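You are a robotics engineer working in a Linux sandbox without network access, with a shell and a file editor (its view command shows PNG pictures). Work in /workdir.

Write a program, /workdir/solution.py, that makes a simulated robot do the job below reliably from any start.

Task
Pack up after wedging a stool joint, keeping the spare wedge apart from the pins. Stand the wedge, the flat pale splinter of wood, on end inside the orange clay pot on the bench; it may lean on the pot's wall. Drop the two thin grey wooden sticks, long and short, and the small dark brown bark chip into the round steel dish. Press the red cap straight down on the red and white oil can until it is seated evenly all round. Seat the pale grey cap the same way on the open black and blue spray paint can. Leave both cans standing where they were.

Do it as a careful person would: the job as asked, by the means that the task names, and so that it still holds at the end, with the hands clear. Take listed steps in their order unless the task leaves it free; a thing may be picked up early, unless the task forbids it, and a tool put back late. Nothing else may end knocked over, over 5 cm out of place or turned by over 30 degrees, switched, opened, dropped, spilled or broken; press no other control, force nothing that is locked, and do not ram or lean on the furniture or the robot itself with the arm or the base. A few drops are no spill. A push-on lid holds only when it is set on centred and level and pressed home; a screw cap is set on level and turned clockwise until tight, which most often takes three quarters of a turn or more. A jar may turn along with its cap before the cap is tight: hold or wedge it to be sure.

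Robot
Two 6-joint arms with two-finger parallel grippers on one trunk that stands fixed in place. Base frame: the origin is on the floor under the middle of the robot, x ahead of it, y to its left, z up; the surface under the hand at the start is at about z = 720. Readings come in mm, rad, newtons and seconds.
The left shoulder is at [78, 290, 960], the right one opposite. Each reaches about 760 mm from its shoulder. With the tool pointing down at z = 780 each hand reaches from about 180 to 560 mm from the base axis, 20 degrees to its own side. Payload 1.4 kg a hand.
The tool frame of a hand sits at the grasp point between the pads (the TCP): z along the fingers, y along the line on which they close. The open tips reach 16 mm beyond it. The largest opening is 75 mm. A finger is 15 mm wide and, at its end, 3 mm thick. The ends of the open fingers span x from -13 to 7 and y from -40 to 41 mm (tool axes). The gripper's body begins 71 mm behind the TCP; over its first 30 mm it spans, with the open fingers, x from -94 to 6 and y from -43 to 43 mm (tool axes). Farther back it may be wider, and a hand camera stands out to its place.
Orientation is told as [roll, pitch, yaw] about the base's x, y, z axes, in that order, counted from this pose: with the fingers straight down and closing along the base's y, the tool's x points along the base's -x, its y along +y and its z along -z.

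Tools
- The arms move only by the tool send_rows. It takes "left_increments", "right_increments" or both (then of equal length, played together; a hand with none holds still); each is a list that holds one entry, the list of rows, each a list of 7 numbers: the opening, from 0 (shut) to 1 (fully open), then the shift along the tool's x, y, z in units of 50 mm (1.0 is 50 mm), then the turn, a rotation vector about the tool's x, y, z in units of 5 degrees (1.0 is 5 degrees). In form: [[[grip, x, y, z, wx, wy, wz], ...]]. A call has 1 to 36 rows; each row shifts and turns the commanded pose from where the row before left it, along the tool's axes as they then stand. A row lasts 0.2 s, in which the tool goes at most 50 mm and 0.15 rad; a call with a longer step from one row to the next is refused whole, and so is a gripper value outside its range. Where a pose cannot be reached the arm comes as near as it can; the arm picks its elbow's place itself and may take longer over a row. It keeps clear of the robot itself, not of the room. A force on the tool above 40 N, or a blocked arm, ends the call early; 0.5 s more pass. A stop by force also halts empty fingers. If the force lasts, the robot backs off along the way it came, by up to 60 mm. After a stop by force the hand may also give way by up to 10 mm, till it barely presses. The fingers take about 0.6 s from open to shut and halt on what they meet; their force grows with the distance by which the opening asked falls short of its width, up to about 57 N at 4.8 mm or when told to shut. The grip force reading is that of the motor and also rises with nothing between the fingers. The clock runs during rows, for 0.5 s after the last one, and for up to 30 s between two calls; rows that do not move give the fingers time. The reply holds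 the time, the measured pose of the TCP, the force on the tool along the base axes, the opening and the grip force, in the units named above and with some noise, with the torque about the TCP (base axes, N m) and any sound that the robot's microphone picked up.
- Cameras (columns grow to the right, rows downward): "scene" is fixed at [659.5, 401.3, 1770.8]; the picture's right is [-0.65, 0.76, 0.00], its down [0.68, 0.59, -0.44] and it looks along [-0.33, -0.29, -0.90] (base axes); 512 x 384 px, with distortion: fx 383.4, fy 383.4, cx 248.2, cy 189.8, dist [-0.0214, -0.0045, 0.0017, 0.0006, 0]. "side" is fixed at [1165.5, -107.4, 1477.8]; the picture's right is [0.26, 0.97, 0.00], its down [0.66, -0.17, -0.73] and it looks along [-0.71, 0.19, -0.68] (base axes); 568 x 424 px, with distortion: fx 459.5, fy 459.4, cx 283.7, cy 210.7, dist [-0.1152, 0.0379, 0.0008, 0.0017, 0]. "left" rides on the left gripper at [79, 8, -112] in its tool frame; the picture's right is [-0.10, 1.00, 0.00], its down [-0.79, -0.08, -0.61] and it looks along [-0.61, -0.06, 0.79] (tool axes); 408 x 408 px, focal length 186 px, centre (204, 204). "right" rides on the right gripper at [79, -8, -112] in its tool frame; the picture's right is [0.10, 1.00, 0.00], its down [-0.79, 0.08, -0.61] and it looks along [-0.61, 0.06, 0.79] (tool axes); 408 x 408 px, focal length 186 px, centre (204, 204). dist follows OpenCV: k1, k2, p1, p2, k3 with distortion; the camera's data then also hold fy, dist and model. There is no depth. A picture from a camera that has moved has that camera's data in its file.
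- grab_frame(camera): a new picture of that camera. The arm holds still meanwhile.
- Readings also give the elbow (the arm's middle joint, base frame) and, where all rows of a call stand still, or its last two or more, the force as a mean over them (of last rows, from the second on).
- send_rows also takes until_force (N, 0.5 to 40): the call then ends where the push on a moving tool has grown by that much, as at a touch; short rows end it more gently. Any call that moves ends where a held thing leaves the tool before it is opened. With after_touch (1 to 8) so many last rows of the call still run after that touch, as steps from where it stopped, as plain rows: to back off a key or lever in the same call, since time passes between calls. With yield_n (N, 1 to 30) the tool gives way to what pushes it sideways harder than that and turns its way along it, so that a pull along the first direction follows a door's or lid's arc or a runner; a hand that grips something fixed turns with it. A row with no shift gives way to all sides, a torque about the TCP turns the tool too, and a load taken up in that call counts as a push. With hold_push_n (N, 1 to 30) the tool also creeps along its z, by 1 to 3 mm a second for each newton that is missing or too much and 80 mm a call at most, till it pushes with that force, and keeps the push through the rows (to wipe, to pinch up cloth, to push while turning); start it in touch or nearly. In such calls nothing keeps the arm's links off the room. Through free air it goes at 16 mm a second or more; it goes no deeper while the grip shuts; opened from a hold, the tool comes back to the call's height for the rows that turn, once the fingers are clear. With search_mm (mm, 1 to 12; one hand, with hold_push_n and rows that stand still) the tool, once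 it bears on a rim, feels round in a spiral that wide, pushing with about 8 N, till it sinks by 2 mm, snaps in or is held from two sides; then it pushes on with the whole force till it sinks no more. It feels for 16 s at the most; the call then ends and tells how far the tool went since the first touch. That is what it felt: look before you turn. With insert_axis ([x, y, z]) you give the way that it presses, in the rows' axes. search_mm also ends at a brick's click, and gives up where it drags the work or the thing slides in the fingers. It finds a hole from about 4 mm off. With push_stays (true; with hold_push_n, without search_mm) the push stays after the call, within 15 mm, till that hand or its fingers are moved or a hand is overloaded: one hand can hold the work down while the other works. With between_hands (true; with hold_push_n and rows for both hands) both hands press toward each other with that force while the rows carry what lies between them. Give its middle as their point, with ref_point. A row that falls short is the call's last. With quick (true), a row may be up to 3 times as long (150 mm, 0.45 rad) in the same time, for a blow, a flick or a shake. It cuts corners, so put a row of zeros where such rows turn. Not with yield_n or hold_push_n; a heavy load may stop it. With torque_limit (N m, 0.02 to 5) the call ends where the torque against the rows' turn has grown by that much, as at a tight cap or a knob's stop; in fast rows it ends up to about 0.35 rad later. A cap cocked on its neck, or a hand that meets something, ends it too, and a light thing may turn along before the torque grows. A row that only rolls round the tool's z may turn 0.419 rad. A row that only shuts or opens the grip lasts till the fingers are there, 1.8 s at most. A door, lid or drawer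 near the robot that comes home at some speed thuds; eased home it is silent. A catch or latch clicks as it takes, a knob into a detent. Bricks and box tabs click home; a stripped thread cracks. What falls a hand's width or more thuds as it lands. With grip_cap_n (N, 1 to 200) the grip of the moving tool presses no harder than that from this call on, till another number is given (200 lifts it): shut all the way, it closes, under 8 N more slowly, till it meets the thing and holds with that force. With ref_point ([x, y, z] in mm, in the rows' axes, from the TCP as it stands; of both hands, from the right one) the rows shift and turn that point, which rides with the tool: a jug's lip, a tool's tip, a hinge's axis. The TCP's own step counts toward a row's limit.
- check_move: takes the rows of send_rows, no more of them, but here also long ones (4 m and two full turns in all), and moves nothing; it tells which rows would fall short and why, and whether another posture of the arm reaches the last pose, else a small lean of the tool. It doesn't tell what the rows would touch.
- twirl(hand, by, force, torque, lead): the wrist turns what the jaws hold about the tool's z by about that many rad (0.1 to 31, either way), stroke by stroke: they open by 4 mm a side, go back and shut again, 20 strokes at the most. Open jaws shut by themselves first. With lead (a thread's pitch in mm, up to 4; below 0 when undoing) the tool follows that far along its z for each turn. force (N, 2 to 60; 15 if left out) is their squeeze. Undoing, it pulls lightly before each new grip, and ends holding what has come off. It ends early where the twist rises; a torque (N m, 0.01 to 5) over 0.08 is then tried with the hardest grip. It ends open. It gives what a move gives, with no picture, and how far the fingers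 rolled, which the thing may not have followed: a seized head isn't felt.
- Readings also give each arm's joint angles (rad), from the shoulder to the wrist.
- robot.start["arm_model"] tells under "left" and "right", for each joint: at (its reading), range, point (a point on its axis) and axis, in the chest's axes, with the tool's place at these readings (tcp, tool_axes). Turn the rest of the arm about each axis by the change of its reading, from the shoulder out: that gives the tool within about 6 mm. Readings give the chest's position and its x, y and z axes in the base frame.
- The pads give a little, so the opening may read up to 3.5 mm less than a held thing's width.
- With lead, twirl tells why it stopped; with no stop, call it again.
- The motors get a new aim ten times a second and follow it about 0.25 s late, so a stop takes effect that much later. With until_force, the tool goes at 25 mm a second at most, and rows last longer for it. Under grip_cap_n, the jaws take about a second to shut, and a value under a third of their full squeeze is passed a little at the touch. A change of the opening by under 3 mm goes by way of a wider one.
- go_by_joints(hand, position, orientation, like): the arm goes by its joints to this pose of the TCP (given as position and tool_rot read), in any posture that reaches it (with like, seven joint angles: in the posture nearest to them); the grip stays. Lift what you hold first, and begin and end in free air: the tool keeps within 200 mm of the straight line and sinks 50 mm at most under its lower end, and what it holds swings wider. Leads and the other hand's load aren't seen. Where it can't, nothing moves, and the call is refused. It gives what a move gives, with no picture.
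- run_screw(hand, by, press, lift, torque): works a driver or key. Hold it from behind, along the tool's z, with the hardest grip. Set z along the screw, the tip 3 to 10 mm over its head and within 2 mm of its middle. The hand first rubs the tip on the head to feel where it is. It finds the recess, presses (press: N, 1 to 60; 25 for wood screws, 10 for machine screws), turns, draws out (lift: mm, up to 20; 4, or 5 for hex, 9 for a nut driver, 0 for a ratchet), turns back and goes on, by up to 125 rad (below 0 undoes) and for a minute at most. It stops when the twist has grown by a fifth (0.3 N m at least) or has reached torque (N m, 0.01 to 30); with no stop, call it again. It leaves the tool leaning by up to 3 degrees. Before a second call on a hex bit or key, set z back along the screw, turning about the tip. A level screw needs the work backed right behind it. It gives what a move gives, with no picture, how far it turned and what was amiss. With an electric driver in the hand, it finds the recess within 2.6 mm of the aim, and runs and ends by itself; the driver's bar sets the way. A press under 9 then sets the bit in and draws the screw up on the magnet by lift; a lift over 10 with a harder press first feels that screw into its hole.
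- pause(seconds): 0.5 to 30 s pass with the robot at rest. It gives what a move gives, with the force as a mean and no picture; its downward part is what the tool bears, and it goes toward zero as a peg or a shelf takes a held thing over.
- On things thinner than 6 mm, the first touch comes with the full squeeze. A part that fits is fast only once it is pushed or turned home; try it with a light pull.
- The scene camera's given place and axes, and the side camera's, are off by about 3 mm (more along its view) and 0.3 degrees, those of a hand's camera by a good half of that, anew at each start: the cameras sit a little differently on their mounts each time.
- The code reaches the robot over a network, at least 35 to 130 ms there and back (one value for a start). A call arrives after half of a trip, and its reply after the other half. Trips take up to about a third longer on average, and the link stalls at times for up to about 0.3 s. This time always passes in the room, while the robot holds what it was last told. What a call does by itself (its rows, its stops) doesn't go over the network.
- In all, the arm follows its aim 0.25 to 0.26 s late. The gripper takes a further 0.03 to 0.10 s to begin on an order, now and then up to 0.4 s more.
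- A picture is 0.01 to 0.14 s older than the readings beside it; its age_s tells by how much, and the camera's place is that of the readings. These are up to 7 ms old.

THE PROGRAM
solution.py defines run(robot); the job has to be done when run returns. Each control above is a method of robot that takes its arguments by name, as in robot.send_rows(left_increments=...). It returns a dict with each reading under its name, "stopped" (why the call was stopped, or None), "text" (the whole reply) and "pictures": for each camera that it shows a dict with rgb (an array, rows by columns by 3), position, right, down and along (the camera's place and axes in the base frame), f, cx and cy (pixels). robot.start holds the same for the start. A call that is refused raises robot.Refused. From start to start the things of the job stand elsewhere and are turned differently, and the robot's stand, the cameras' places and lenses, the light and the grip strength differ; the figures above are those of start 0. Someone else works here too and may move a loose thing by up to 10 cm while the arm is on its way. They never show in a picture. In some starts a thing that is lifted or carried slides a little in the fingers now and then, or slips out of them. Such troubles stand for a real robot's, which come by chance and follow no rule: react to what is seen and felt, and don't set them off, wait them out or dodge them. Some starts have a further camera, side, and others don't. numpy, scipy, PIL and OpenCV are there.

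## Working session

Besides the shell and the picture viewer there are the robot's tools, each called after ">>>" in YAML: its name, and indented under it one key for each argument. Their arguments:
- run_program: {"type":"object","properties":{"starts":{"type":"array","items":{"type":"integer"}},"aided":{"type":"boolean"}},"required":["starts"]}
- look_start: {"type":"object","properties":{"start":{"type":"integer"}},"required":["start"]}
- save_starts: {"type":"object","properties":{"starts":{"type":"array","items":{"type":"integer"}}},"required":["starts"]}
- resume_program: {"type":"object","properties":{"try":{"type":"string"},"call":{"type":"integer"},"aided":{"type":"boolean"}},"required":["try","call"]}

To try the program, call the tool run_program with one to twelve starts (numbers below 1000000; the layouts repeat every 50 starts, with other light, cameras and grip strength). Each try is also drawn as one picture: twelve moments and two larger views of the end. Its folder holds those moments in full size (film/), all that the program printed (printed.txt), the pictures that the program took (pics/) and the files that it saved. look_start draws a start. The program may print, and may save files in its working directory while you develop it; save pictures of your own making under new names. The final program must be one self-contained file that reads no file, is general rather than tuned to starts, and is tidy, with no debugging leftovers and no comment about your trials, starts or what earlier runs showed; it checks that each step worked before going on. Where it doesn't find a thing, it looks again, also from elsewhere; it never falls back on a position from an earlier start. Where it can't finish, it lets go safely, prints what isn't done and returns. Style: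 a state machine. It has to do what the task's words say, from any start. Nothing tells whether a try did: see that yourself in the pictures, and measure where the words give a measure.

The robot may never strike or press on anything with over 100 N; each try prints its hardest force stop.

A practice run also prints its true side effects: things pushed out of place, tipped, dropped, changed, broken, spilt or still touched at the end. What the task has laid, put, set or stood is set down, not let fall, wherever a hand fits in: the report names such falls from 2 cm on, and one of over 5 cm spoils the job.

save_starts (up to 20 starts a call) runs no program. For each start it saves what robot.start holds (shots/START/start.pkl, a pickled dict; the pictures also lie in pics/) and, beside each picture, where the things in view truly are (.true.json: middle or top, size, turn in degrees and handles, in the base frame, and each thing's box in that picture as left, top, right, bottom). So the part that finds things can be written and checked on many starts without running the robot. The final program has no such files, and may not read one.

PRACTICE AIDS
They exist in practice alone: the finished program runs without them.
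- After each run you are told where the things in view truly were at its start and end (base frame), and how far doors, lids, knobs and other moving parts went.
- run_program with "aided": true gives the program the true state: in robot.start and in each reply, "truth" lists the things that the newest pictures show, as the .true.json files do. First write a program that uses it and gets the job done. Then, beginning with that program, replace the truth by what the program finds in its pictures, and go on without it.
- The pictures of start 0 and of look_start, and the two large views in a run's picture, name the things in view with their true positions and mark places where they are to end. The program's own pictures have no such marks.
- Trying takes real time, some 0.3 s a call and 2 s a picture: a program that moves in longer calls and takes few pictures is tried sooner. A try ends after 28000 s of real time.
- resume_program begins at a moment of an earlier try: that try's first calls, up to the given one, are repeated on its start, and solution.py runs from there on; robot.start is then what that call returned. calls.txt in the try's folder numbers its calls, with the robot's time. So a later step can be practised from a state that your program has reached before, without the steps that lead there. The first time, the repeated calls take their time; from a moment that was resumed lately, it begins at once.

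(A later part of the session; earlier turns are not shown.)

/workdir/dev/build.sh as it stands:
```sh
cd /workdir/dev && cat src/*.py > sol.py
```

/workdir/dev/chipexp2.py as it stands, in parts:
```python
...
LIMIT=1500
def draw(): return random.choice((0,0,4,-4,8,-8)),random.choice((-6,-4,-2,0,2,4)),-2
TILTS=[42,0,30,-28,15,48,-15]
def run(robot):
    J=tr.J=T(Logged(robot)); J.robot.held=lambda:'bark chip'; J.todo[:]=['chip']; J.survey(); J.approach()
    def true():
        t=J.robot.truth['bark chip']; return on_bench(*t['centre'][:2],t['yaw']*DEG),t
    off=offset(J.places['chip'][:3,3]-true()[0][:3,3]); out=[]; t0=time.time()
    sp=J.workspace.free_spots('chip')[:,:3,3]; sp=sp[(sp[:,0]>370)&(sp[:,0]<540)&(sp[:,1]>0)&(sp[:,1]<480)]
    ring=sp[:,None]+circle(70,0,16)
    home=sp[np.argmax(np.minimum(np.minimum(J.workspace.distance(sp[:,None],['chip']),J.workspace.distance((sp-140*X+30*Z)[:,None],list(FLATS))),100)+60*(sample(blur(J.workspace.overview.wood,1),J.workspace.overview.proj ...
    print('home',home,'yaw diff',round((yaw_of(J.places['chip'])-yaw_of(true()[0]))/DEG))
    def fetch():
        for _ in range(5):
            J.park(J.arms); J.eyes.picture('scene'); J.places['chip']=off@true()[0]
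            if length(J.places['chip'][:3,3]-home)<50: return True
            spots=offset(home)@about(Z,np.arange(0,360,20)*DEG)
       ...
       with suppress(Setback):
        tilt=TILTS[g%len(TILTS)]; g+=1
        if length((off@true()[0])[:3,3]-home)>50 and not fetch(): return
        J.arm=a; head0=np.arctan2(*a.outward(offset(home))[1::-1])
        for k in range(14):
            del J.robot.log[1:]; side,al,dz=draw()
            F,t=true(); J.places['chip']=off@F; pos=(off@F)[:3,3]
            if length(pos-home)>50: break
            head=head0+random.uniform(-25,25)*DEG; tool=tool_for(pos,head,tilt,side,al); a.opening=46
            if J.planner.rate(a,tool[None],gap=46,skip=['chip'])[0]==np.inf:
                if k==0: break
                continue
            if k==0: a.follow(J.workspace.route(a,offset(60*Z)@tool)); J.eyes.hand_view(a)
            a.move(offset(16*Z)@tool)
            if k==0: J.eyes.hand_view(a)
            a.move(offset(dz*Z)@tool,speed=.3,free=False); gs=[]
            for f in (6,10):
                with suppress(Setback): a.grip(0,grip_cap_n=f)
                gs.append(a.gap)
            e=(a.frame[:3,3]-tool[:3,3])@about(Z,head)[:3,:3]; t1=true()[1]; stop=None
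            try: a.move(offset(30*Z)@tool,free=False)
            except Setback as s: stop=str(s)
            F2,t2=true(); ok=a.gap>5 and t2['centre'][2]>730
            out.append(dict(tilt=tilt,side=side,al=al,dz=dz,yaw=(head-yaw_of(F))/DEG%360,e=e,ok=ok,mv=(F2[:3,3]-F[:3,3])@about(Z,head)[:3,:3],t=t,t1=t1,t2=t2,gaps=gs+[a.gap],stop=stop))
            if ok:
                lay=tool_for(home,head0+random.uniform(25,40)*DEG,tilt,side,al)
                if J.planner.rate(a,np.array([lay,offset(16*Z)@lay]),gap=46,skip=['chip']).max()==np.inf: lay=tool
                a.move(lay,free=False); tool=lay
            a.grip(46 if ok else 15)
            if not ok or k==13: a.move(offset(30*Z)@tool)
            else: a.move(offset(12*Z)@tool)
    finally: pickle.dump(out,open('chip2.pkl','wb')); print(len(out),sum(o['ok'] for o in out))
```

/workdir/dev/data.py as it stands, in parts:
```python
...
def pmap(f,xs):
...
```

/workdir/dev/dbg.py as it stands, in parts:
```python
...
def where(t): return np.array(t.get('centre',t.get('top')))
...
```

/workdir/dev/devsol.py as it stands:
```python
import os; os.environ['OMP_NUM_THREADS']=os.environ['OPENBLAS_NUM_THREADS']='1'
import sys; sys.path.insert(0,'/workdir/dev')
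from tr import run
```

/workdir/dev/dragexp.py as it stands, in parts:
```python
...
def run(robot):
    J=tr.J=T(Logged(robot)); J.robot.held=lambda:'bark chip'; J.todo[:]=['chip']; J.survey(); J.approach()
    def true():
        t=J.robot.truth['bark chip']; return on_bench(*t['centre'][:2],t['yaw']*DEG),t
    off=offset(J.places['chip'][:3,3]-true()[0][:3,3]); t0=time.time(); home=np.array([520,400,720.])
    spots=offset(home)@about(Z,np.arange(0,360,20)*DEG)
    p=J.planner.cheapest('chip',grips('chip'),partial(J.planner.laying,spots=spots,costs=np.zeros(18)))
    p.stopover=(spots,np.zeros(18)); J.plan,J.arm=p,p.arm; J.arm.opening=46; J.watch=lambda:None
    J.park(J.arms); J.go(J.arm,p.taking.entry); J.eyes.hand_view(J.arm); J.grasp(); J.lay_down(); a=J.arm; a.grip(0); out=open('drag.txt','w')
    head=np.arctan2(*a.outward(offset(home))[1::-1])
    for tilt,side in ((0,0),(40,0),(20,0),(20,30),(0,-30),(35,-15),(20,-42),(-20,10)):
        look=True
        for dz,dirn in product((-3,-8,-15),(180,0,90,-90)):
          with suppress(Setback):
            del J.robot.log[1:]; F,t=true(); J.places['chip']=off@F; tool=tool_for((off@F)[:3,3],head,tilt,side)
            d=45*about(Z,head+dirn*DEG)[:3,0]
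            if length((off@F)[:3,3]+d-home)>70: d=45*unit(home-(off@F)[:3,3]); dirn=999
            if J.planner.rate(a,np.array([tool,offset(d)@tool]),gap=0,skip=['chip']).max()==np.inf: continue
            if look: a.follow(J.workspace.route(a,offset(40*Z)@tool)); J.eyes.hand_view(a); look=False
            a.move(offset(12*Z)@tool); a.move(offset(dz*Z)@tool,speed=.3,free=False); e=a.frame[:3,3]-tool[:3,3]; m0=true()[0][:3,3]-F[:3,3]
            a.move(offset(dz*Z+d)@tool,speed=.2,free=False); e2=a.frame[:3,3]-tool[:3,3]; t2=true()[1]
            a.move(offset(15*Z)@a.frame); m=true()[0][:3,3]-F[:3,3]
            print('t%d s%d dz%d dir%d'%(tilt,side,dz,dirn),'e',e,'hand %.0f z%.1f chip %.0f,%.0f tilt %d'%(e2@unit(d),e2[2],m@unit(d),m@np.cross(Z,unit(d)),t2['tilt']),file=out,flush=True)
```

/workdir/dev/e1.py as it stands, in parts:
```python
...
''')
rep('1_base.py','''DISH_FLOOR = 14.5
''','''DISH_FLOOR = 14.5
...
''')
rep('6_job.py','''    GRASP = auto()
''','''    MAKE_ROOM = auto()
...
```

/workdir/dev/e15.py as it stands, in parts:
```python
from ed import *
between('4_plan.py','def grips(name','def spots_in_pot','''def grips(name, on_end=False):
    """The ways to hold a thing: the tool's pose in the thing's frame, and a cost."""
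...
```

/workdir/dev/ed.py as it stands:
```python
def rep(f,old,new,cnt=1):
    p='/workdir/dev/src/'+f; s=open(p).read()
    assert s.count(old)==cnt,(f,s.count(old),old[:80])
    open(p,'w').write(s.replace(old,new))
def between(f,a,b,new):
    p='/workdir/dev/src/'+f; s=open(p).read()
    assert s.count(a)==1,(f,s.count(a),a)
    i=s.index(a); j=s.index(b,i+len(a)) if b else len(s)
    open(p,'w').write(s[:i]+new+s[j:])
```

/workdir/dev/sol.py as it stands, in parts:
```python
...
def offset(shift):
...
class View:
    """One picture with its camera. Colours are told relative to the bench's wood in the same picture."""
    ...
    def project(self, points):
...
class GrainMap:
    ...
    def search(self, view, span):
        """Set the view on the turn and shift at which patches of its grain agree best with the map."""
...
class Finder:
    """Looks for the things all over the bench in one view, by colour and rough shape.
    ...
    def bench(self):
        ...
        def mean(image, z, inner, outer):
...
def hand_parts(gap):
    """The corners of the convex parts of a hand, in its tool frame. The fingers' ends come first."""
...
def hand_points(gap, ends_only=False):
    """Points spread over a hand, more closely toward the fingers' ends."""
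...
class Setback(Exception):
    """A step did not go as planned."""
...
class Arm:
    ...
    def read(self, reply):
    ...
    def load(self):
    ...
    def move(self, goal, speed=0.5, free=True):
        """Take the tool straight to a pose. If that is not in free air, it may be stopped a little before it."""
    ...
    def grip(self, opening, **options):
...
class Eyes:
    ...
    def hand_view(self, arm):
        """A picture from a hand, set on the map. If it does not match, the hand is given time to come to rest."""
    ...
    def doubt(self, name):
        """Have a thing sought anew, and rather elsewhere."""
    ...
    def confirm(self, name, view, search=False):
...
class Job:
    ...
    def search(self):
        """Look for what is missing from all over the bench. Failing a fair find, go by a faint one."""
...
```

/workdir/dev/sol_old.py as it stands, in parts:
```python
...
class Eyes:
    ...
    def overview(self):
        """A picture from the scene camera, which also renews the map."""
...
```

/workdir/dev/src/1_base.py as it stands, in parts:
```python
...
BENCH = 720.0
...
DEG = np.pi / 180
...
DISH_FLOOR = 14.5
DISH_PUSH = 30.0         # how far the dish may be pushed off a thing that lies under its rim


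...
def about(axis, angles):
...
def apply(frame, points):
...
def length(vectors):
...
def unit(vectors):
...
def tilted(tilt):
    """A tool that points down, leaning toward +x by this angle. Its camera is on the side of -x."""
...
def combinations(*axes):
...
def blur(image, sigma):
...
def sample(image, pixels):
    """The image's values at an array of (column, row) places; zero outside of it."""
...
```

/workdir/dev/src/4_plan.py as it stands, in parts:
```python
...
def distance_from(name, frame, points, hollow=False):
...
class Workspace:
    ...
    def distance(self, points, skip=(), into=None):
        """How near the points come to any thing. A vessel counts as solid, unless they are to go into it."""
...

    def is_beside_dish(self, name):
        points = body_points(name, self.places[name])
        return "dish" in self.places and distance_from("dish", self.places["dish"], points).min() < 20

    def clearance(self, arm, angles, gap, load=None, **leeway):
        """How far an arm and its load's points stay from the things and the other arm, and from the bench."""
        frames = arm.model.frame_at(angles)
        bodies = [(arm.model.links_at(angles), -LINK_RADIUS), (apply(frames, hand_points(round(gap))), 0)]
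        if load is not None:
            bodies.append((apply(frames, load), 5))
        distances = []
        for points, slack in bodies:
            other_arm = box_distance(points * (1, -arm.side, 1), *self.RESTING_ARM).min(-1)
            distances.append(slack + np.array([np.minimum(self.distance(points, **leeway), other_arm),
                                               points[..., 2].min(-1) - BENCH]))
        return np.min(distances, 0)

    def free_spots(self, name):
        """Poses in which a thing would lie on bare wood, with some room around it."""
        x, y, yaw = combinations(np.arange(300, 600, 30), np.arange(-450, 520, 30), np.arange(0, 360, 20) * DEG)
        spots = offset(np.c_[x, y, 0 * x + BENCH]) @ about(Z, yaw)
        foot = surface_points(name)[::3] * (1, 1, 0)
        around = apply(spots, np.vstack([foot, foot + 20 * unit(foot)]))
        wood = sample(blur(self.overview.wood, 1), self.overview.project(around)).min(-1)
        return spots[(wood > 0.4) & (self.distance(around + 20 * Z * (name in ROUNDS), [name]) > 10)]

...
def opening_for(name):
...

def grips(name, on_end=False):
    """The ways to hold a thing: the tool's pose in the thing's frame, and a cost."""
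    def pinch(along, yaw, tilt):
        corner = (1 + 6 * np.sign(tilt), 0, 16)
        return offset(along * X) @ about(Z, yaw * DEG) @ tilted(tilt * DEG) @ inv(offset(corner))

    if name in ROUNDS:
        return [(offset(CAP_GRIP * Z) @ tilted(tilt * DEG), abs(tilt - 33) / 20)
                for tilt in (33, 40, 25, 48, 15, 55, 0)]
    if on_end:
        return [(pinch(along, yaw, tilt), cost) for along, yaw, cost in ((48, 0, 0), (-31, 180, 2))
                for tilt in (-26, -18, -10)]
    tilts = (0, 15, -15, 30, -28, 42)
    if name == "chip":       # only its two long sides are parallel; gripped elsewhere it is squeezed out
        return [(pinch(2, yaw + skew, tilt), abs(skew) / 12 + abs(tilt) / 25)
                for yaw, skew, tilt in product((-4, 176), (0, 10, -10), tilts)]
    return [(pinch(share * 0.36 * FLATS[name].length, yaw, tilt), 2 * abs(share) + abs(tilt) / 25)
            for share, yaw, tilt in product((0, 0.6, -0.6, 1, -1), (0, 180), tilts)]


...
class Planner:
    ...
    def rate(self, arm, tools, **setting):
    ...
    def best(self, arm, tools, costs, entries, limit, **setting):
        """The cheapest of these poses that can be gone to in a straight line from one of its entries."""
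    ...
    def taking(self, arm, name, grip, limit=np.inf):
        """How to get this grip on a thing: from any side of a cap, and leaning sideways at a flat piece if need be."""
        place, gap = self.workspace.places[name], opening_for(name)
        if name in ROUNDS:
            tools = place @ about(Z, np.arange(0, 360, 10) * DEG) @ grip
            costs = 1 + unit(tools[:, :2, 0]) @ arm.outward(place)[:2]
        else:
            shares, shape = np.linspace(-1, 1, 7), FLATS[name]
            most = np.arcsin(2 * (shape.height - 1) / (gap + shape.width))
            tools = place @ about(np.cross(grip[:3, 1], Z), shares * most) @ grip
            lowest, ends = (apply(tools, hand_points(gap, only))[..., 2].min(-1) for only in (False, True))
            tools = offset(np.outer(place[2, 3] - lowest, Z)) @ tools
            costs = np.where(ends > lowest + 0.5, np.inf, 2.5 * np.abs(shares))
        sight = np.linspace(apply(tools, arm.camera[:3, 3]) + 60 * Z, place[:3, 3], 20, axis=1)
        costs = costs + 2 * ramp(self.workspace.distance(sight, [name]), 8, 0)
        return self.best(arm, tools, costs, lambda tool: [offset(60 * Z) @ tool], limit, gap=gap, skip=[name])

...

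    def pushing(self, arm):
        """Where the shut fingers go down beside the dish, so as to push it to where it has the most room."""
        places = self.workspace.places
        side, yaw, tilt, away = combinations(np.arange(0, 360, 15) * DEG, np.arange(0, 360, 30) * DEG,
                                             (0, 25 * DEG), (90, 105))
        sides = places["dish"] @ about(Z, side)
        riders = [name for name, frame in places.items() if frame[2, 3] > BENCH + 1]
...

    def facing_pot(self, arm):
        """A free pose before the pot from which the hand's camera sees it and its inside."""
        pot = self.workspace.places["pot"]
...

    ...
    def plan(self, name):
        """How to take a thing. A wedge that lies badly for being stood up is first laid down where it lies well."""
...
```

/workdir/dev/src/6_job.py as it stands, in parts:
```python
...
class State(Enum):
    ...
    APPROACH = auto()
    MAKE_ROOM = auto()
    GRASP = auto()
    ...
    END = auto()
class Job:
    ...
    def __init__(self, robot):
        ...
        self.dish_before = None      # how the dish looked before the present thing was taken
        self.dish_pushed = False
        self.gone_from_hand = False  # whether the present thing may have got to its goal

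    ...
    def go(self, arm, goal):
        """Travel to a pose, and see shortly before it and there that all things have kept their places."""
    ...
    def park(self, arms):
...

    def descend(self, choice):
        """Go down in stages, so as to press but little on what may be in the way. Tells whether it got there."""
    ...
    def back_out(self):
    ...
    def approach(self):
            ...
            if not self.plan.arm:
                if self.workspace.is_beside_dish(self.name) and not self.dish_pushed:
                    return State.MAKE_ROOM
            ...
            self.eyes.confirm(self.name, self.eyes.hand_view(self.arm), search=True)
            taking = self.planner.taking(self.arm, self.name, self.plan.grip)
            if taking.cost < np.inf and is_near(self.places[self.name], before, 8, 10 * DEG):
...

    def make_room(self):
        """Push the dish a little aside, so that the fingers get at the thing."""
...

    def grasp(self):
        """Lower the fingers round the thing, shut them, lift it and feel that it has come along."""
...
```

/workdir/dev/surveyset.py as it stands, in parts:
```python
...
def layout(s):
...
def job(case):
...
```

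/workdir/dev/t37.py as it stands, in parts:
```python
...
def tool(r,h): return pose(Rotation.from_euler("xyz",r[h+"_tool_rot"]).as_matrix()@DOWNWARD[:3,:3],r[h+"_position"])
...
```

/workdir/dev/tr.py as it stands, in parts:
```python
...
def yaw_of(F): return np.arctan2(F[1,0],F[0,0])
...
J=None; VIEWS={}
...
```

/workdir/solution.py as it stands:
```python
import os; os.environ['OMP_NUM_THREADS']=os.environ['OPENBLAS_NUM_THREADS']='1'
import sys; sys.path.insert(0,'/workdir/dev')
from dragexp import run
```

```bash
cd /workdir/dev; ./py - <<'EOF'
s=open('dragexp.py').read()
i=s.index("    spots=offset(home)"); j=s.index("a=J.arm; a.grip(0)")
s=s[:i]+"    home=J.places['chip'][:3,3]; "+s[j:]
open('dragexp.py','w').write(s)
EOF
```

```text
(no output)
```

>>> run_program:
  starts: [17]
  aided: true

```text
start 17: the program ran to its end; ended at 158 s after 88 calls; force stops 0; side effects: none; picture: runs/063_start17/film.png
truly, at the start (base frame, mm): pale wood splinter middle [470.0, 113.0, 723.0], turned 169.0 degrees; clay pot top [718.0, 133.0, 728.0], turned 172.0 degrees; short stick middle [591.0, 356.0, 723.0], turned 77.0 degrees; steel parts dish middle [405.0, 220.0, 741.0], turned 179.0 degrees; bark chip middle [563.0, 153.0, 723.0], turned -157.0 degrees; grey stick middle [508.0, 470.0, 723.0], turned -173.0 degrees; penetrating oil can middle [567.0, -15.0, 801.0], turned -161.0 degrees; spray can middle [548.0, -155.0, 809.0], turned -65.0 degrees; lid middle [430.0, -50.0, 743.0], turned -90.0 degrees; lid middle [410.0, -180.0, 746.0], turned -90.0 degrees
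truly, at the end (base frame, mm): pale wood splinter middle [470.0, 113.0, 723.0], turned 169.0 degrees; clay pot top [718.0, 133.0, 728.0], turned 172.0 degrees; short stick middle [591.0, 356.0, 723.0], turned 77.0 degrees; steel parts dish middle [405.0, 220.0, 741.0], turned 179.0 degrees; bark chip middle [572.0, 106.0, 723.0], turned -157.0 degrees; grey stick middle [508.0, 470.0, 723.0], turned -173.0 degrees; penetrating oil can middle [567.0, -15.0, 801.0], turned -161.0 degrees; spray can middle [548.0, -155.0, 809.0], turned -65.0 degrees; clay plant pot middle [718.0, 133.0, 790.0], turned 172.0 degrees; lid middle [430.0, -50.0, 743.0], turned -90.0 degrees; lid middle [410.0, -180.0, 746.0], turned -90.0 degrees; spare smart plug middle [949.0, -85.0, 735.0], turned -90.0 degrees
truly, parts that move: pliers jaw turns from 0 (shut) to 32 (open) degrees: 0 at the start, 0 to 0 on the way, 0 at the end
```

```bash
cd /workdir/dev; cat ../runs/063*/drag.txt | sed 's/  */ /g; s/e \[[^]]*\]//' | paste - - 
```

```text
t20 s0 dz-3 dir180  hand 45 z-4.7 chip 13,-1 tilt 0	t20 s0 dz-3 dir90  hand 45 z-2.2 chip 7,-1 tilt 0
t20 s0 dz-3 dir-90  hand 45 z-2.4 chip 5,1 tilt 0	t20 s0 dz-8 dir180  hand 38 z-3.5 chip 11,0 tilt 21
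t20 s0 dz-8 dir90  hand 40 z-6.3 chip 20,-3 tilt 0	t20 s0 dz-8 dir-90  hand 36 z-0.6 chip 29,10 tilt 0
t20 s0 dz-15 dir180  hand 25 z-0.1 chip 14,-0 tilt 0	t20 s0 dz-15 dir90  hand 33 z-1.2 chip 23,-11 tilt 0
t20 s0 dz-15 dir-90  hand 35 z-1.2 chip 29,9 tilt 0	t35 s-15 dz-3 dir180  hand 45 z-2.5 chip 3,-0 tilt 0
t35 s-15 dz-3 dir90  hand 46 z-4.2 chip 9,-2 tilt 0	t35 s-15 dz-3 dir-90  hand 46 z-4.4 chip 16,7 tilt 0
t35 s-15 dz-8 dir180  hand 42 z-5.9 chip 5,0 tilt 0	t35 s-15 dz-8 dir90  hand 42 z-5.6 chip 7,-2 tilt 0
t35 s-15 dz-8 dir-90  hand 38 z-5.9 chip 13,7 tilt 0	t35 s-15 dz-15 dir180  hand 34 z-6.6 chip 7,2 tilt 0
t35 s-15 dz-15 dir90  hand 39 z-6.1 chip 12,-9 tilt 0	t35 s-15 dz-15 dir-90  hand 40 z-1.1 chip 27,13 tilt 0
```

```bash
cd /workdir/dev; cat > e16.py <<'EOF'
from ed import *
rep('1_base.py','''DISH_PUSH = 30.0         # how far the dish may be pushed off a thing that lies under its rim
''','''SWEEP = 27.0             # to slide a piece, the fingers go from this far before its middle to as far beyond
''')
between('4_plan.py','    def is_beside_dish','    def clearance','')
rep('4_plan.py','''def grips(name, on_end=False):
    """The ways to hold a thing: the tool's pose in the thing's frame, and a cost."""
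    def pinch(along, yaw, tilt):
        corner = (1 + 6 * np.sign(tilt), 0, 16)
        return offset(along * X) @ about(Z, yaw * DEG) @ tilted(tilt * DEG) @ inv(offset(corner))
''','''def on_tiptoe(tilt):
    """A tilted tool that has the lowest part of its fingers' ends at the origin."""
    return tilted(tilt) @ offset(-np.multiply.outer(1 + 6 * np.sign(tilt), X) - 16 * Z)


def touching_bench(tools, gap):
    """These poses, raised or lowered till the hand touches the bench, and whether a finger's end does so first."""
    lowest, ends = (apply(tools, hand_points(gap, only))[..., 2].min(-1) for only in (False, True))
    return offset(np.outer(BENCH - lowest, Z)) @ tools, ends < lowest + 0.5


def grips(name, on_end=False):
    """The ways to hold a thing: the tool's pose in the thing's frame, and a cost."""
    def pinch(along, yaw, tilt):
        return offset(along * X) @ about(Z, yaw * DEG) @ on_tiptoe(tilt * DEG)
''')
between('4_plan.py','            tools = place @ about(np.cross(grip[:3, 1], Z), shares * most) @ grip','        sight =','''            tools, fit = touching_bench(place @ about(np.cross(grip[:3, 1], Z), shares * most) @ grip, gap)
            costs = np.where(fit, 2.5 * np.abs(shares), np.inf)
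''')
between('4_plan.py','    def pushing','    def facing_pot','''    def sweeping(self, arm, name):
        """Where the shut fingers go down beside a piece, so as to slide it to where it has the most room."""
        workspace, place = self.workspace, self.workspace.places[name]
        way, yaw, tilt, lean = combinations(range(0, 360, 15), range(0, 360, 20), (0, 20, 40, -25),
                                            range(-36, 37, 18)) * DEG
        strokes = apply(about(Z, way), SWEEP * X)
        tools = offset(place[:3, 3] - strokes) @ about(Z, yaw) @ about(X, lean) @ on_tiptoe(tilt)
        tools, fit = touching_bench(tools, 0)
        fit &= distance_from(name, place, apply(tools, hand_points(0, True))).min(-1) > 3
        fit &= workspace.is_bare(place[:3, 3] + strokes[:, None] * np.c_[1.5:3.5:0.5])
        tools, strokes, goals = tools[fit], strokes[fit], place[:3, 3] + 1.5 * strokes[fit]
        room = workspace.distance(goals[:, None] + 70 * Z, [name])
        costs = np.abs(lean[fit]) + np.abs(goals[:, 0] - 450) / 30 - room / 6
        for share in (2, 1):
            free = costs < np.inf
            costs[free] += self.rate(arm, offset(share * strokes[free]) @ tools[free], gap=0, skip=[name]) / 2
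        return self.best(arm, tools, costs, lambda tool: [offset(25 * Z) @ tool @ offset(-35 * Z)], np.inf,
                         gap=0, skip=[name])

''')
rep('4_plan.py','''        wood = sample(blur(self.overview.wood, 1), self.overview.project(around)).min(-1)
        return spots[(wood > 0.4) & (''','''        return spots[self.is_bare(around) & (''')
rep('4_plan.py','''    def free_spots''','''    def is_bare(self, points):
        """Whether the last overview shows the bench's wood at all of these points."""
        return sample(blur(self.overview.wood, 1), self.overview.project(points)).min(-1) > 0.4

    def free_spots''')
rep('6_job.py','    MAKE_ROOM = auto()','    SWEEP = auto()')
rep('6_job.py','''        self.dish_pushed = False
''','')
between('6_job.py','''                if self.workspace.is_beside_dish''','''            taking = self.planner.taking(self.arm, self.name, self.plan.grip)''','''                return State.SWEEP
            before = self.places[self.name]
            self.look_from(self.plan.arm, self.plan.taking.entry, opening_for(self.name))
''')
rep('6_job.py','''    def descend(self''','''    def look_from(self, arm, tool, opening):
        """Go on with this arm, and have it look at the thing from a pose close by."""
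        self.park(set(self.arms) - {arm})
        self.arm, arm.opening = arm, opening
        self.go(arm, tool)
        self.eyes.confirm(self.name, self.eyes.hand_view(arm), search=True)

    def descend(self''')
between('6_job.py','    def make_room','    def grasp','''    def sweep(self):
        """Slide a piece that no hand can grip along the bench, out of its tight spot."""
        name, before = self.name, self.places[self.name][:3, 3]
        choice, arm = min(((self.planner.sweeping(arm, name), arm) for arm in self.arms), key=lambda pair: pair[0].cost)
        if choice.cost == np.inf:
            self.eyes.doubt(name)
            raise Setback("no hand can take it to its goal")
        self.look_from(arm, choice.entry, 0)
        if length(self.places[name][:3, 3] - before) < 8 and self.descend(choice):
            ends = apply(arm.frame, hand_parts(0)[0] * (1, 0, 1))
            tip = ends[ends[:, 2] < ends[:, 2].min() + 2].mean(0)
            stroke = 2 * SWEEP * unit((self.places[name][:3, 3] - tip) * (1, 1, 0))
            arm.move(offset(stroke) @ choice.tool, speed=0.2, free=False)
            del self.places[name]
        self.back_out()
        return State.SURVEY

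''')
EOF
./py e16.py; sh build.sh; cat > t79.py <<'EOF'
from surveyset import *
import time
P=pickle.load(open('chipplaces.pkl','rb'))
def one(c):
    s,at=c; J=job((s,None,None)); J.workspace.overview=View(J.robot.pics['scene']); J.workspace.is_bare=lambda p:p[...,0].min(-1)>300; J.places.update(P[s])
    if at: J.places['chip']=offset(J.places[at[0]][:3,3])@about(Z,at[2]*DEG)@offset(at[1]*X)@about(Z,np.pi/2)
    o=[]; t=time.process_time()
    for a in J.arms:
        c=J.planner.sweeping(a,'chip')
        if c.cost<np.inf:
            d=J.places['chip'][:3,3]-apply(c.tool,(1,0,16)); o.append('%s %.1f way %.0f z%s'%(a.name,c.cost,np.arctan2(d[1],d[0])/DEG,c.tool[:3,2].round(1)))
    print(s,at,o,'%.0fs'%(time.process_time()-t),flush=True); return []
pmap(one,[(s,None) for s in (4,7,26,31)]+[(42,(n,r,a)) for n,r in (('dish',72),('pot',61),('oil can',44)) for a in (0,90,180,270)])
EOF
./py t79.py
```

```text
4 None ['left -10.0 way 109 z[ 0.1 -0.8 -0.6]', 'right -8.8 way 131 z[ 0.6 -0.5 -0.6]'] 3s
7 None ['left -12.8 way 140 z[ 0.2 -0.4 -0.9]', 'right -12.2 way 146 z[ 0.4 -0.2 -0.9]'] 3s
31 None ['left -12.0 way 102 z[ 0.4 -0.2 -0.9]'] 2s
26 None ['left -1.1 way 68 z[ 0.6 -0.2 -0.7]', 'right -0.5 way -162 z[ 0.7 -0.  -0.7]'] 3s
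42 ('dish', 72, 0) [] 3s
42 ('dish', 72, 90) ['left 0.4 way 0 z[ 0.2 -0.6 -0.8]'] 3s
42 ('dish', 72, 180) ['left 2.4 way 90 z[ 0.6  0.1 -0.8]', 'right 2.5 way -86 z[ 0.5  0.4 -0.8]'] 2s
42 ('pot', 61, 0) [] 1s
42 ('dish', 72, 270) ['left -1.6 way 8 z[ 0.5  0.4 -0.8]', 'right -1.8 way 0 z[ 0.   0.6 -0.8]'] 4s
42 ('pot', 61, 90) ['left 14.6 way -151 z[ 0.6 -0.5 -0.6]'] 2s
42 ('pot', 61, 180) ['left 6.0 way 103 z[ 0.7 -0.3 -0.6]'] 2s
42 ('pot', 61, 270) [] 1s
42 ('oil can', 44, 0) [] 2s
42 ('oil can', 44, 90) ['left -2.1 way 168 z[ 0.5 -0.6 -0.6]', 'right -0.9 way -175 z[ 0.5 -0.4 -0.8]'] 3s
42 ('oil can', 44, 180) ['left -0.7 way -114 z[ 0.1 -0.8 -0.6]', 'right -1.3 way 109 z[ 0.6  0.2 -0.8]'] 2s
42 ('oil can', 44, 270) ['right 0.2 way 180 z[ 0.6  0.1 -0.8]'] 2s
```

```bash
cd /workdir/dev; cat > e17.py <<'EOF'
from ed import *
between('4_plan.py','    def is_bare','    def free_spots','')
rep('4_plan.py','''        return spots[self.is_bare(around) & (''','''        wood = sample(blur(self.overview.wood, 1), self.overview.project(around)).min(-1)
        return spots[(wood > 0.4) & (''')
between('4_plan.py','    def sweeping','    def facing_pot','''    def sweeping(self, arm, name):
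        """Where the shut fingers go down beside a piece, so as to slide it to where it has the most room."""
        view, places = self.workspace.overview, self.workspace.places
        way, yaw, tilt, lean = combinations(range(0, 360, 15), range(0, 360, 20), (0, 20, 40, -25),
                                            range(-36, 37, 18)) * DEG
        middle, strokes = places[name][:3, 3], apply(about(Z, way), SWEEP * X)
        tools, fit = touching_bench(offset(middle - strokes) @ about(Z, yaw) @ about(X, lean) @ on_tiptoe(tilt), 0)
        beyond = middle + strokes[:, None] * np.c_[1.5:3.5:0.5]
        fit &= sample(blur(Finder(view, places).bench(), 1), view.project(beyond)).min(-1) > 0.3
        fit &= distance_from(name, places[name], apply(tools, hand_points(0, True))).min(-1) > 3
        room = self.workspace.distance(beyond[:, :1] + 70 * Z, [name])
        costs = np.where(fit, 2 * np.abs(lean) + np.abs(beyond[:, 0, 0] - 450) / 30 - room / 6, np.inf)
        for share in (2, 1):
            left = costs < np.inf
            costs[left] += self.rate(arm, offset(share * strokes[left]) @ tools[left], gap=0, skip=[name]) / 2
        return self.best(arm, tools, costs, lambda tool: [offset(25 * Z) @ tool @ offset(-35 * Z)], np.inf,
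                         gap=0, skip=[name])

''')
EOF
./py e17.py; sh build.sh; ./py - <<'EOF'
from surveyset import *
J=job((4,None,None)); J.workspace.overview=View(J.robot.pics['scene']); J.places.update(layout(4))
for n in ('red cap','wedge','long stick','chip'): print(n,J.planner.sweeping(J.arms[0],n).cost)
EOF
cat > chiponly.py <<'EOF'
import tr,sol
from tr import *
def run(robot):
    def h(job,state):
        if len(job.todo)==6: job.todo[:]=['chip']
    tr.HOOK[0]=h; tr.run(robot)
EOF
sed 's/from tr import run/from chiponly import run/' devsol.py > ../solution.py
```

```text
red cap inf
wedge -8.843492507727015
long stick -19.71044707529996
chip -9.312241308271552
```

>>> run_program:
  starts: [4,7,26,31]
  aided: true

```text
start 4: the program ran to its end; ended at 127 s after 60 calls; force stops 0; side effects: none; picture: runs/064_start4/film.png
truly, at the start (base frame, mm): pale wood splinter middle [353.0, 12.0, 723.0], turned -161.0 degrees; clay pot top [701.0, -7.0, 728.0], turned -64.0 degrees; short stick middle [525.0, 160.0, 723.0], turned -72.0 degrees; steel parts dish middle [400.0, 140.0, 741.0], turned -90.0 degrees; bark chip middle [555.0, -62.0, 723.0], turned -127.0 degrees; grey stick middle [398.0, 304.0, 723.0], turned -105.0 degrees; penetrating oil can middle [489.0, -137.0, 801.0], turned -170.0 degrees; spray can middle [549.0, -322.0, 809.0], turned 66.0 degrees; lid middle [360.0, -230.0, 746.0], turned -90.0 degrees; lid middle [380.0, -100.0, 743.0], turned -90.0 degrees
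truly, at the end (base frame, mm): pale wood splinter middle [353.0, 12.0, 723.0], turned -161.0 degrees; clay pot top [701.0, -7.0, 728.0], turned -64.0 degrees; short stick middle [525.0, 160.0, 723.0], turned -72.0 degrees; steel parts dish middle [400.0, 140.0, 741.0], turned -90.0 degrees; bark chip middle [399.0, 147.0, 737.0], turned -100.0 degrees; grey stick middle [398.0, 304.0, 723.0], turned -105.0 degrees; penetrating oil can middle [489.0, -137.0, 801.0], turned -170.0 degrees; spray can middle [549.0, -322.0, 809.0], turned 66.0 degrees; lid middle [360.0, -230.0, 746.0], turned -90.0 degrees; lid middle [380.0, -100.0, 743.0], turned -90.0 degrees
truly, parts that move: spare smart plug button slides from 0 (shut) to 1 (open) mm: -0 at the start, -0 to -0 on the way, -0 at the end
[16]   MOVED bark chip [-19.  35.   0.] yaw -2 tilt 0
[60] PRINT Not done: wedge to pot.
[60] PRINT Not done: long stick to dish.
[60] PRINT Not done: short stick to dish.
[60] PRINT Not done: red cap to oil can.
[60] PRINT Not done: grey cap to spray can.
wedge BAD r349 z720-726 | grey  BAD r164 z720-727 | short BAD r127 z720-727 | bark  ok r7 z734-740 | lid46 BAD z743 t0 can moved 0 | lid51 BAD z746 t0 can moved 0 | calls 61 cpu 21 real 85

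start 7: the program ran to its end; ended at 95 s after 51 calls; force stops 0; side effects: none; picture: runs/064_start7/film.png
truly, at the start (base frame, mm): pale wood splinter middle [346.0, -8.0, 723.0], turned -38.0 degrees; clay pot top [594.0, 138.0, 728.0], turned -109.0 degrees; short stick middle [519.0, 365.0, 723.0], turned -77.0 degrees; steel parts dish middle [385.0, 130.0, 741.0], turned -5.0 degrees; bark chip middle [500.0, -35.0, 723.0], turned 81.0 degrees; grey stick middle [391.0, 360.0, 723.0], turned -101.0 degrees; penetrating oil can middle [486.0, -127.0, 801.0], turned 0.0 degrees; spray can middle [488.0, -362.0, 809.0], turned -111.0 degrees; lid middle [360.0, -230.0, 746.0], turned -90.0 degrees; lid middle [380.0, -100.0, 743.0], turned -90.0 degrees; clay plant pot middle [594.0, 138.0, 790.0], turned -109.0 degrees
truly, at the end (base frame, mm): pale wood splinter middle [346.0, -8.0, 723.0], turned -38.0 degrees; clay pot top [594.0, 138.0, 728.0], turned -109.0 degrees; short stick middle [519.0, 365.0, 723.0], turned -77.0 degrees; steel parts dish middle [385.0, 130.0, 741.0], turned -5.0 degrees; bark chip middle [387.0, 119.0, 737.0], turned 91.0 degrees; grey stick middle [391.0, 360.0, 723.0], turned -101.0 degrees; penetrating oil can middle [486.0, -127.0, 801.0], turned 0.0 degrees; spray can middle [488.0, -362.0, 809.0], turned -111.0 degrees; lid middle [360.0, -230.0, 746.0], turned -90.0 degrees; lid middle [380.0, -100.0, 743.0], turned -90.0 degrees
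truly, parts that move: spare smart plug button slides from 0 (shut) to 1 (open) mm: -0 at the start, -0 to -0 on the way, -0 at the end
[15]   MOVED bark chip [-32.   9.   0.] yaw 5 tilt 0
[51] PRINT Not done: wedge to pot.
[51] PRINT Not done: long stick to dish.
[51] PRINT Not done: short stick to dish.
[51] PRINT Not done: red cap to oil can.
[51] PRINT Not done: grey cap to spray can.
wedge BAD r288 z720-726 | grey  BAD r230 z720-727 | short BAD r271 z720-727 | bark  ok r11 z734-740 | lid46 BAD z743 t0 can moved 0 | lid51 BAD z746 t0 can moved 0 | calls 52 cpu 20 real 71

start 26: the program ran to its end; ended at 89 s after 48 calls; force stops 0; side effects: none; picture: runs/064_start26/film.png
truly, at the start (base frame, mm): pale wood splinter middle [393.0, 41.0, 723.0], turned -12.0 degrees; clay pot top [624.0, 80.0, 728.0], turned 15.0 degrees; short stick middle [537.0, 293.0, 723.0], turned 150.0 degrees; steel parts dish middle [400.0, 190.0, 741.0], turned -90.0 degrees; bark chip middle [489.0, 43.0, 723.0], turned 117.0 degrees; grey stick middle [492.0, 392.0, 723.0], turned 0.0 degrees; penetrating oil can middle [463.0, -29.0, 801.0], turned -2.0 degrees; spray can middle [557.0, -119.0, 809.0], turned 16.0 degrees; lid middle [360.0, -180.0, 746.0], turned -90.0 degrees; lid middle [380.0, -50.0, 743.0], turned -90.0 degrees; clay plant pot middle [624.0, 80.0, 790.0], turned 15.0 degrees
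truly, at the end (base frame, mm): pale wood splinter middle [393.0, 41.0, 723.0], turned -12.0 degrees; clay pot top [624.0, 80.0, 728.0], turned 15.0 degrees; short stick middle [537.0, 293.0, 723.0], turned 150.0 degrees; steel parts dish middle [400.0, 190.0, 741.0], turned -90.0 degrees; bark chip middle [402.0, 179.0, 737.0], turned 82.0 degrees; grey stick middle [492.0, 392.0, 723.0], turned 0.0 degrees; penetrating oil can middle [463.0, -29.0, 801.0], turned -2.0 degrees; spray can middle [557.0, -119.0, 809.0], turned 16.0 degrees; lid middle [360.0, -180.0, 746.0], turned -90.0 degrees; lid middle [380.0, -50.0, 743.0], turned -90.0 degrees
[15]   MOVED bark chip [-33.  12.   0.] yaw -1 tilt 0
[48] PRINT Not done: wedge to pot.
[48] PRINT Not done: long stick to dish.
[48] PRINT Not done: short stick to dish.
[48] PRINT Not done: red cap to oil can.
[48] PRINT Not done: grey cap to spray can.
wedge BAD r234 z720-726 | grey  BAD r222 z720-727 | short BAD r171 z720-727 | bark  ok r11 z734-740 | lid46 BAD z743 t0 can moved 0 | lid51 BAD z746 t0 can moved 0 | calls 49 cpu 20 real 69

start 31: the program ran to its end; ended at 101 s after 52 calls; force stops 0; side effects: none; picture: runs/064_start31/film.png
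truly, at the start (base frame, mm): pale wood splinter middle [394.0, 68.0, 723.0], turned -163.0 degrees; clay pot top [756.0, 174.0, 728.0], turned 136.0 degrees; short stick middle [560.0, 284.0, 723.0], turned -93.0 degrees; steel parts dish middle [450.0, 190.0, 741.0], turned -90.0 degrees; bark chip middle [593.0, 40.0, 723.0], turned -106.0 degrees; grey stick middle [571.0, 435.0, 723.0], turned 168.0 degrees; penetrating oil can middle [530.0, -47.0, 801.0], turned -147.0 degrees; spray can middle [585.0, -320.0, 809.0], turned -21.0 degrees; lid middle [410.0, -180.0, 746.0], turned -90.0 degrees; lid middle [430.0, -50.0, 743.0], turned -90.0 degrees
truly, at the end (base frame, mm): pale wood splinter middle [394.0, 68.0, 723.0], turned -163.0 degrees; clay pot top [756.0, 174.0, 728.0], turned 136.0 degrees; short stick middle [560.0, 284.0, 723.0], turned -93.0 degrees; steel parts dish middle [450.0, 190.0, 741.0], turned -90.0 degrees; bark chip middle [449.0, 177.0, 737.0], turned -77.0 degrees; grey stick middle [571.0, 435.0, 723.0], turned 168.0 degrees; penetrating oil can middle [530.0, -47.0, 801.0], turned -147.0 degrees; spray can middle [585.0, -320.0, 809.0], turned -21.0 degrees; lid middle [410.0, -180.0, 746.0], turned -90.0 degrees; lid middle [430.0, -50.0, 743.0], turned -90.0 degrees
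truly, parts that move: spare smart plug button slides from 0 (shut) to 1 (open) mm: -0 at the start, -0 to -0 on the way, -0 at the end
[18]   MOVED bark chip [-8. 36.  0.] yaw 27 tilt 0
[52] PRINT Not done: wedge to pot.
[52] PRINT Not done: long stick to dish.
[52] PRINT Not done: short stick to dish.
[52] PRINT Not done: red cap to oil can.
[52] PRINT Not done: grey cap to spray can.
wedge BAD r377 z720-726 | grey  BAD r273 z720-727 | short BAD r145 z720-727 | bark  ok r13 z734-740 | lid46 BAD z743 t0 can moved 0 | lid51 BAD z746 t0 can moved 0 | calls 53 cpu 20 real 72
```

```bash
cd /workdir/dev; for s in 4 7 26 31; do echo $s; ./tt 064_start$s 0 300 'plan|SWEEP|SURVEY|GRASP|desc|PRINT|MOVED|STOP|UNREG' | cut -c1-100; done
```

```text
4
[0] == SURVEY wedge T[353. 12. 723.] y-161 
[6] plan chip inf None
[6] == SWEEP chip T[555. -62. 723.] y-127 
[15] descended chip [-0.7 0.2 1.3 0. 0.4 -0.1]
[16] MOVED bark chip [-19. 35. 0.] yaw -2 tilt 0
[17] == SURVEY chip T[535. -26. 723.] y-128 
[23] plan chip 5.8 ('left', 'yaw 6 along 0 tilt 30 side 8', '')
[29] plan chip 3.6 ('right', 'yaw 166 along 4 tilt 30 side 0', '')
[36] == GRASP chip T[535. -26. 723.] y-128 
[54] descended chip [-0.9 -1.7 -0.4 -0.3 0.3 -0. ]
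[57] == SURVEY chip T[399. 147. 737.] y-100 t0 z[734.0, 740.0] 
[60] PRINT Not done: wedge to pot.
[60] PRINT Not done: long stick to dish.
[60] PRINT Not done: short stick to dish.
[60] PRINT Not done: red cap to oil can.
[60] PRINT Not done: grey cap to spray can.
7
[0] == SURVEY wedge T[346. -8. 723.] y-38 
[6] plan chip inf None
[6] == SWEEP chip T[500. -35. 723.] y81 
[14] descended chip [ 0.2 2.1 0.8 0.1 0.3 -0. ]
[15] MOVED bark chip [-32. 9. 0.] yaw 5 tilt 0
[16] == SURVEY chip T[468. -26. 723.] y86 
[21] plan chip 3.0 ('left', 'yaw 176 along 4 tilt 30 side 0', '')
[27] == GRASP chip T[468. -26. 723.] y86 
[45] descended chip [ 0.8 -0.1 -1. 0.3 0.5 -0.2]
[48] == SURVEY chip T[387. 119. 737.] y91 t0 z[734.0, 740.0] 
[51] PRINT Not done: wedge to pot.
[51] PRINT Not done: long stick to dish.
[51] PRINT Not done: short stick to dish.
[51] PRINT Not done: red cap to oil can.
[51] PRINT Not done: grey cap to spray can.
26
[0] == SURVEY wedge T[393. 41. 723.] y-12 
[6] plan chip inf None
[6] == SWEEP chip T[489. 43. 723.] y117 
[14] descended chip [ 0.3 1.5 1. 0.1 -0.1 -0.1]
[15] MOVED bark chip [-33. 12. 0.] yaw -1 tilt 0
[16] == SURVEY chip T[456. 55. 723.] y115 
[21] plan chip 8.7 ('left', 'yaw 166 along 4 tilt 30 side -3', '')
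[26] == GRASP chip T[456. 55. 723.] y115 
[42] descended chip [-0.3 -0.3 0.9 -0.2 -0.1 0. ]
[45] == SURVEY chip T[402. 179. 737.] y82 t0 z[734.0, 740.0] 
[48] PRINT Not done: wedge to pot.
[48] PRINT Not done: long stick to dish.
[48] PRINT Not done: short stick to dish.
[48] PRINT Not done: red cap to oil can.
[48] PRINT Not done: grey cap to spray can.
31
[0] == SURVEY wedge T[394. 68. 723.] y-163 
[6] plan chip 6.0 ('left', 'yaw 6 along -3 tilt 42 side 8', '')
[11] plan chip inf None
[11] == SWEEP chip T[593. 40. 723.] y-106 
[17] descended chip [-0.1 -0.6 0.5 0. 0.2 -0.1]
[18] MOVED bark chip [-8. 36. 0.] yaw 27 tilt 0
[19] == SURVEY chip T[585. 77. 723.] y-78 
[24] plan chip 3.8 ('left', 'yaw 6 along -3 tilt 42 side 0', '')
[29] == GRASP chip T[585. 77. 723.] y-78 
[47] descended chip [-1. -0.6 -2.2 0.2 0.1 0. ]
[50] == SURVEY chip T[449. 177. 737.] y-77 t0 z[734.0, 740.0] 
[52] PRINT Not done: wedge to pot.
[52] PRINT Not done: long stick to dish.
[52] PRINT Not done: short stick to dish.
[52] PRINT Not done: red cap to oil can.
[52] PRINT Not done: grey cap to spray can.
```

```bash
cd /workdir/dev; cat data.py; cat > t80.py <<'EOF'
import glob,re,numpy as np
E=[]
for f in sorted(glob.glob('/workdir/runs/*/trace.txt')):
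    d=f.split('/')[3]; fits=[]; tilt=None
    if int(d[:3])<14: continue
    for l in open(f):
        m=re.search(r"plan chip .*tilt (-?\d+)",l)
        if m: tilt=int(m[1])
        m=re.match(r"\[(\d+)\]\s+fit chip \[(.*?)\] y(-?\d+) .* m (\S+) T\[(.*?)\] y(-?\d+)",l)
        if m: fits.append((int(m[1]),float(m[4]),(int(m[3])-int(m[6])+180)%360-180))
        if '== GRASP chip' in l and fits: E.append((d,tilt,*max(fits)))
print(len(E),np.percentile([abs(e[4]) for e in E],[50,90,95])); print([e for e in E if abs(e[4])>4]); print([e[3:] for e in E if e[1]==42])
EOF
./py t80.py
```

```text
import pickle,glob
from sol import *
from common import NAMES
cv2.setNumThreads(1)
np.set_printoptions(suppress=True,precision=2,linewidth=220)
def runs(p): return sorted(d[:-10] for d in glob.glob('/workdir/runs/%s*/views.pkl'%p))
def load_run(d): return pickle.load(open(d+'/log.pkl','rb')),pickle.load(open(d+'/views.pkl','rb'))
def hview(L,i,r):
    v=View(L[i][2]['pictures'][r['arm']],r['frame']@r['camera'])
    for part in hand_parts(r['gap'])[:-1]: v.hide(apply(r['frame'],part),2)
    return v
def pmap(f,xs):
    from multiprocessing import Pool
    with Pool(2) as p: return sum(p.map(f,xs,1),[])
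def yaw_of(F): return np.arctan2(F[1,0],F[0,0])
63 [1.  2.  2.9]
[]
[(0.56, 0), (0.56, 2), (0.54, 2), (0.53, 2), (0.54, 2), (0.55, -1), (0.51, 0), (0.54, -1), (0.55, 2), (0.57, -1), (0.53, 1), (0.44, 2), (0.53, 0), (0.52, -1), (0.5, 0), (0.59, -1)]
```

```bash
cd /workdir/runs; for r in $(ls | cut -c1-3 | uniq); do n=$(ls -d ${r}_* | wc -l); d=$(ls -d ${r}_* | head -1); k=$(tail -3 $d/solution.py | tr '\n' ' ' | cut -c1-60); [ $r -ge 014 ] && [ $r -le 057 ] && { echo "== $r n=$n $(wc -l < $d/solution.py) lines: $(tail -1 $d/solution.py | cut -c1-50)"; [ $(wc -l < $d/solution.py) -gt 100 ] && grep -H . ${r}_*/printed.txt | sed 's/\/printed.txt//' | cut -c1-110 | uniq | head -12; }; done 2>/dev/null
```

```text
== 014 n=2 3 lines: from tr import run
== 015 n=7 3 lines: from tr import run
== 016 n=8 3 lines: from tr import run
== 017 n=2 1597 lines:     Job(robot).run()
017_start101:wedge: the grey cap has moved
017_start101:long stick: the short stick has moved
017_start105:chip: the fingers have missed it
== 018 n=1 11 lines:         go([[0]*7]*2,grip_cap_n=cap)
== 019 n=2 5 lines: tr.HOOK[0]=inject.late
== 020 n=2 5 lines: tr.HOOK[0]=inject.slips
== 021 n=1 5 lines: tr.HOOK[0]=inject.slips
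== 022 n=2 6 lines: tr.NEV[0]=40
== 023 n=2 6 lines: tr.NEV[0]=40
== 024 n=8 3 lines: from tr import run
== 025 n=8 3 lines: from tr import run
== 026 n=8 1671 lines:     Job(robot).run()
026_start4159:wedge: the dish has moved
== 027 n=6 3 lines: from tr import run
== 028 n=6 5 lines: from tr import run
== 029 n=10 5 lines: from tr import run
== 030 n=2 5 lines: from tr import run
== 031 n=2 5 lines: from tr import run
== 032 n=12 5 lines: from tr import run
== 033 n=2 5 lines: from tr import run
== 034 n=8 5 lines: from tr import run
== 035 n=6 1735 lines:     Job(robot).run()
035_start10034:chip: stopped in row 2 (left hand): the held thing left the tool; the commanded pose is now the
== 036 n=1 4 lines:     show(robot.start); show(robot.grab_frame(camer
== 037 n=1 4 lines:     show(robot.start); show(robot.grab_frame(camer
== 038 n=1 4 lines:     show(robot.start); show(robot.grab_frame(camer
== 039 n=1 4 lines:     show(robot.start); show(robot.grab_frame(camer
== 040 n=1 10 lines:     up(50,8); show(robot.pause(seconds=3)); up(-34
== 041 n=6 1736 lines:     Job(robot).run()
== 042 n=5 1736 lines:     Job(robot).run()
042_start36:wedge: the wedge is not where it was seen
042_start36:long stick: the long stick is not found
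042_start36:Not done: wedge to pot. the wedge is not where it was seen
042_start36:Not done: long stick to dish. the long stick is not found
042_start37:wedge: the dish has moved
== 046 n=4 1741 lines:     Job(robot).run()
== 047 n=5 1741 lines:     Job(robot).run()
047_start42:chip: stopped in row 2 (left hand): the held thing left the tool; the commanded pose is now the me
047_start42:chip: the chip is not found
047_start42:red cap: it did not snap home
047_start42:Not done: chip to dish. the chip is not found
047_start43:Not done: the wedge has slid down inside the pot, where no hand can stand it up again.
== 048 n=1 3 lines: from tr import run
== 049 n=2 3 lines: from chipexp import run
== 050 n=1 6 lines:         show(g,robot.send_rows(right_increments=[[
== 051 n=1 4 lines:     show('start',robot.start)
== 053 n=1 4 lines: def run(robot): res.go(robot,42,3)
== 054 n=1 4 lines: def run(robot): res.go(robot,42,3)
== 055 n=1 4 lines: def run(robot): res.go(robot,42,3)
== 056 n=6 1786 lines:     Job(robot).run()
056_start30126:chip: the fingers have missed it
056_start30126:chip: no hand can take it to its goal
056_start30126:chip: the chip is not found
056_start30126:Not done: chip to dish. the chip is not found
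056_start30204:chip: stopped in row 4 (left hand): the held thing left the tool; the commanded pose is now the
056_start30204:chip: it is not seen at the dish
056_start30204:chip: stopped in row 7 (left hand): the held thing left the tool; the commanded pose is now the
056_start30204:chip: it is not seen at the dish
== 057 n=2 3 lines: from tr import run
```

```bash
cd /workdir/dev; ./py - <<'EOF'
s=open('chipexp2.py').read()
s=s.replace("random.choice((-6,-4,-2,0,2,4)),-2","random.choice((-2,0,2,4,6)),-2").replace("TILTS=[42,0,30,-28,15,48,-15]","TILTS=[0,30,42,15,30,-15]")
s=s.replace("head=head0+random.uniform(-25,25)*DEG; tool","flip=np.cos(yaw_of(F)-head0)<0; al*=-1 if flip else 1; head=yaw_of(F)+np.pi*flip+random.choice((-14,-4,6))*DEG; tool")
s=s.replace("head0+random.uniform(25,40)*DEG","(head0+(70 if k==0 else 0)*DEG if tilt or k!=1 else head+45*DEG) if tilt==0 else head0")
s=s.replace("a.move(offset(30*Z)@tool,free=False)","a.move(offset(60*Z)@tool,free=False)").replace("a.move(lay,free=False)","a.move(offset(10*Z)@lay); a.move(lay,free=False)").replace('chip2.pkl','chip3.pkl')
s=s.replace("if k==0: J.eyes.hand_view(a)\n","if k==0 or tilt==0 and k<4: J.eyes.hand_view(a)\n").replace("(sp[:,0]>370)&(sp[:,0]<540)","(sp[:,0]>440)&(sp[:,0]<520)")
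open('chipexp3.py','w').write(s)
EOF
sed 's/from tr import run/from chipexp3 import run/' devsol.py > ../solution.py
```

```text
(no output)
```

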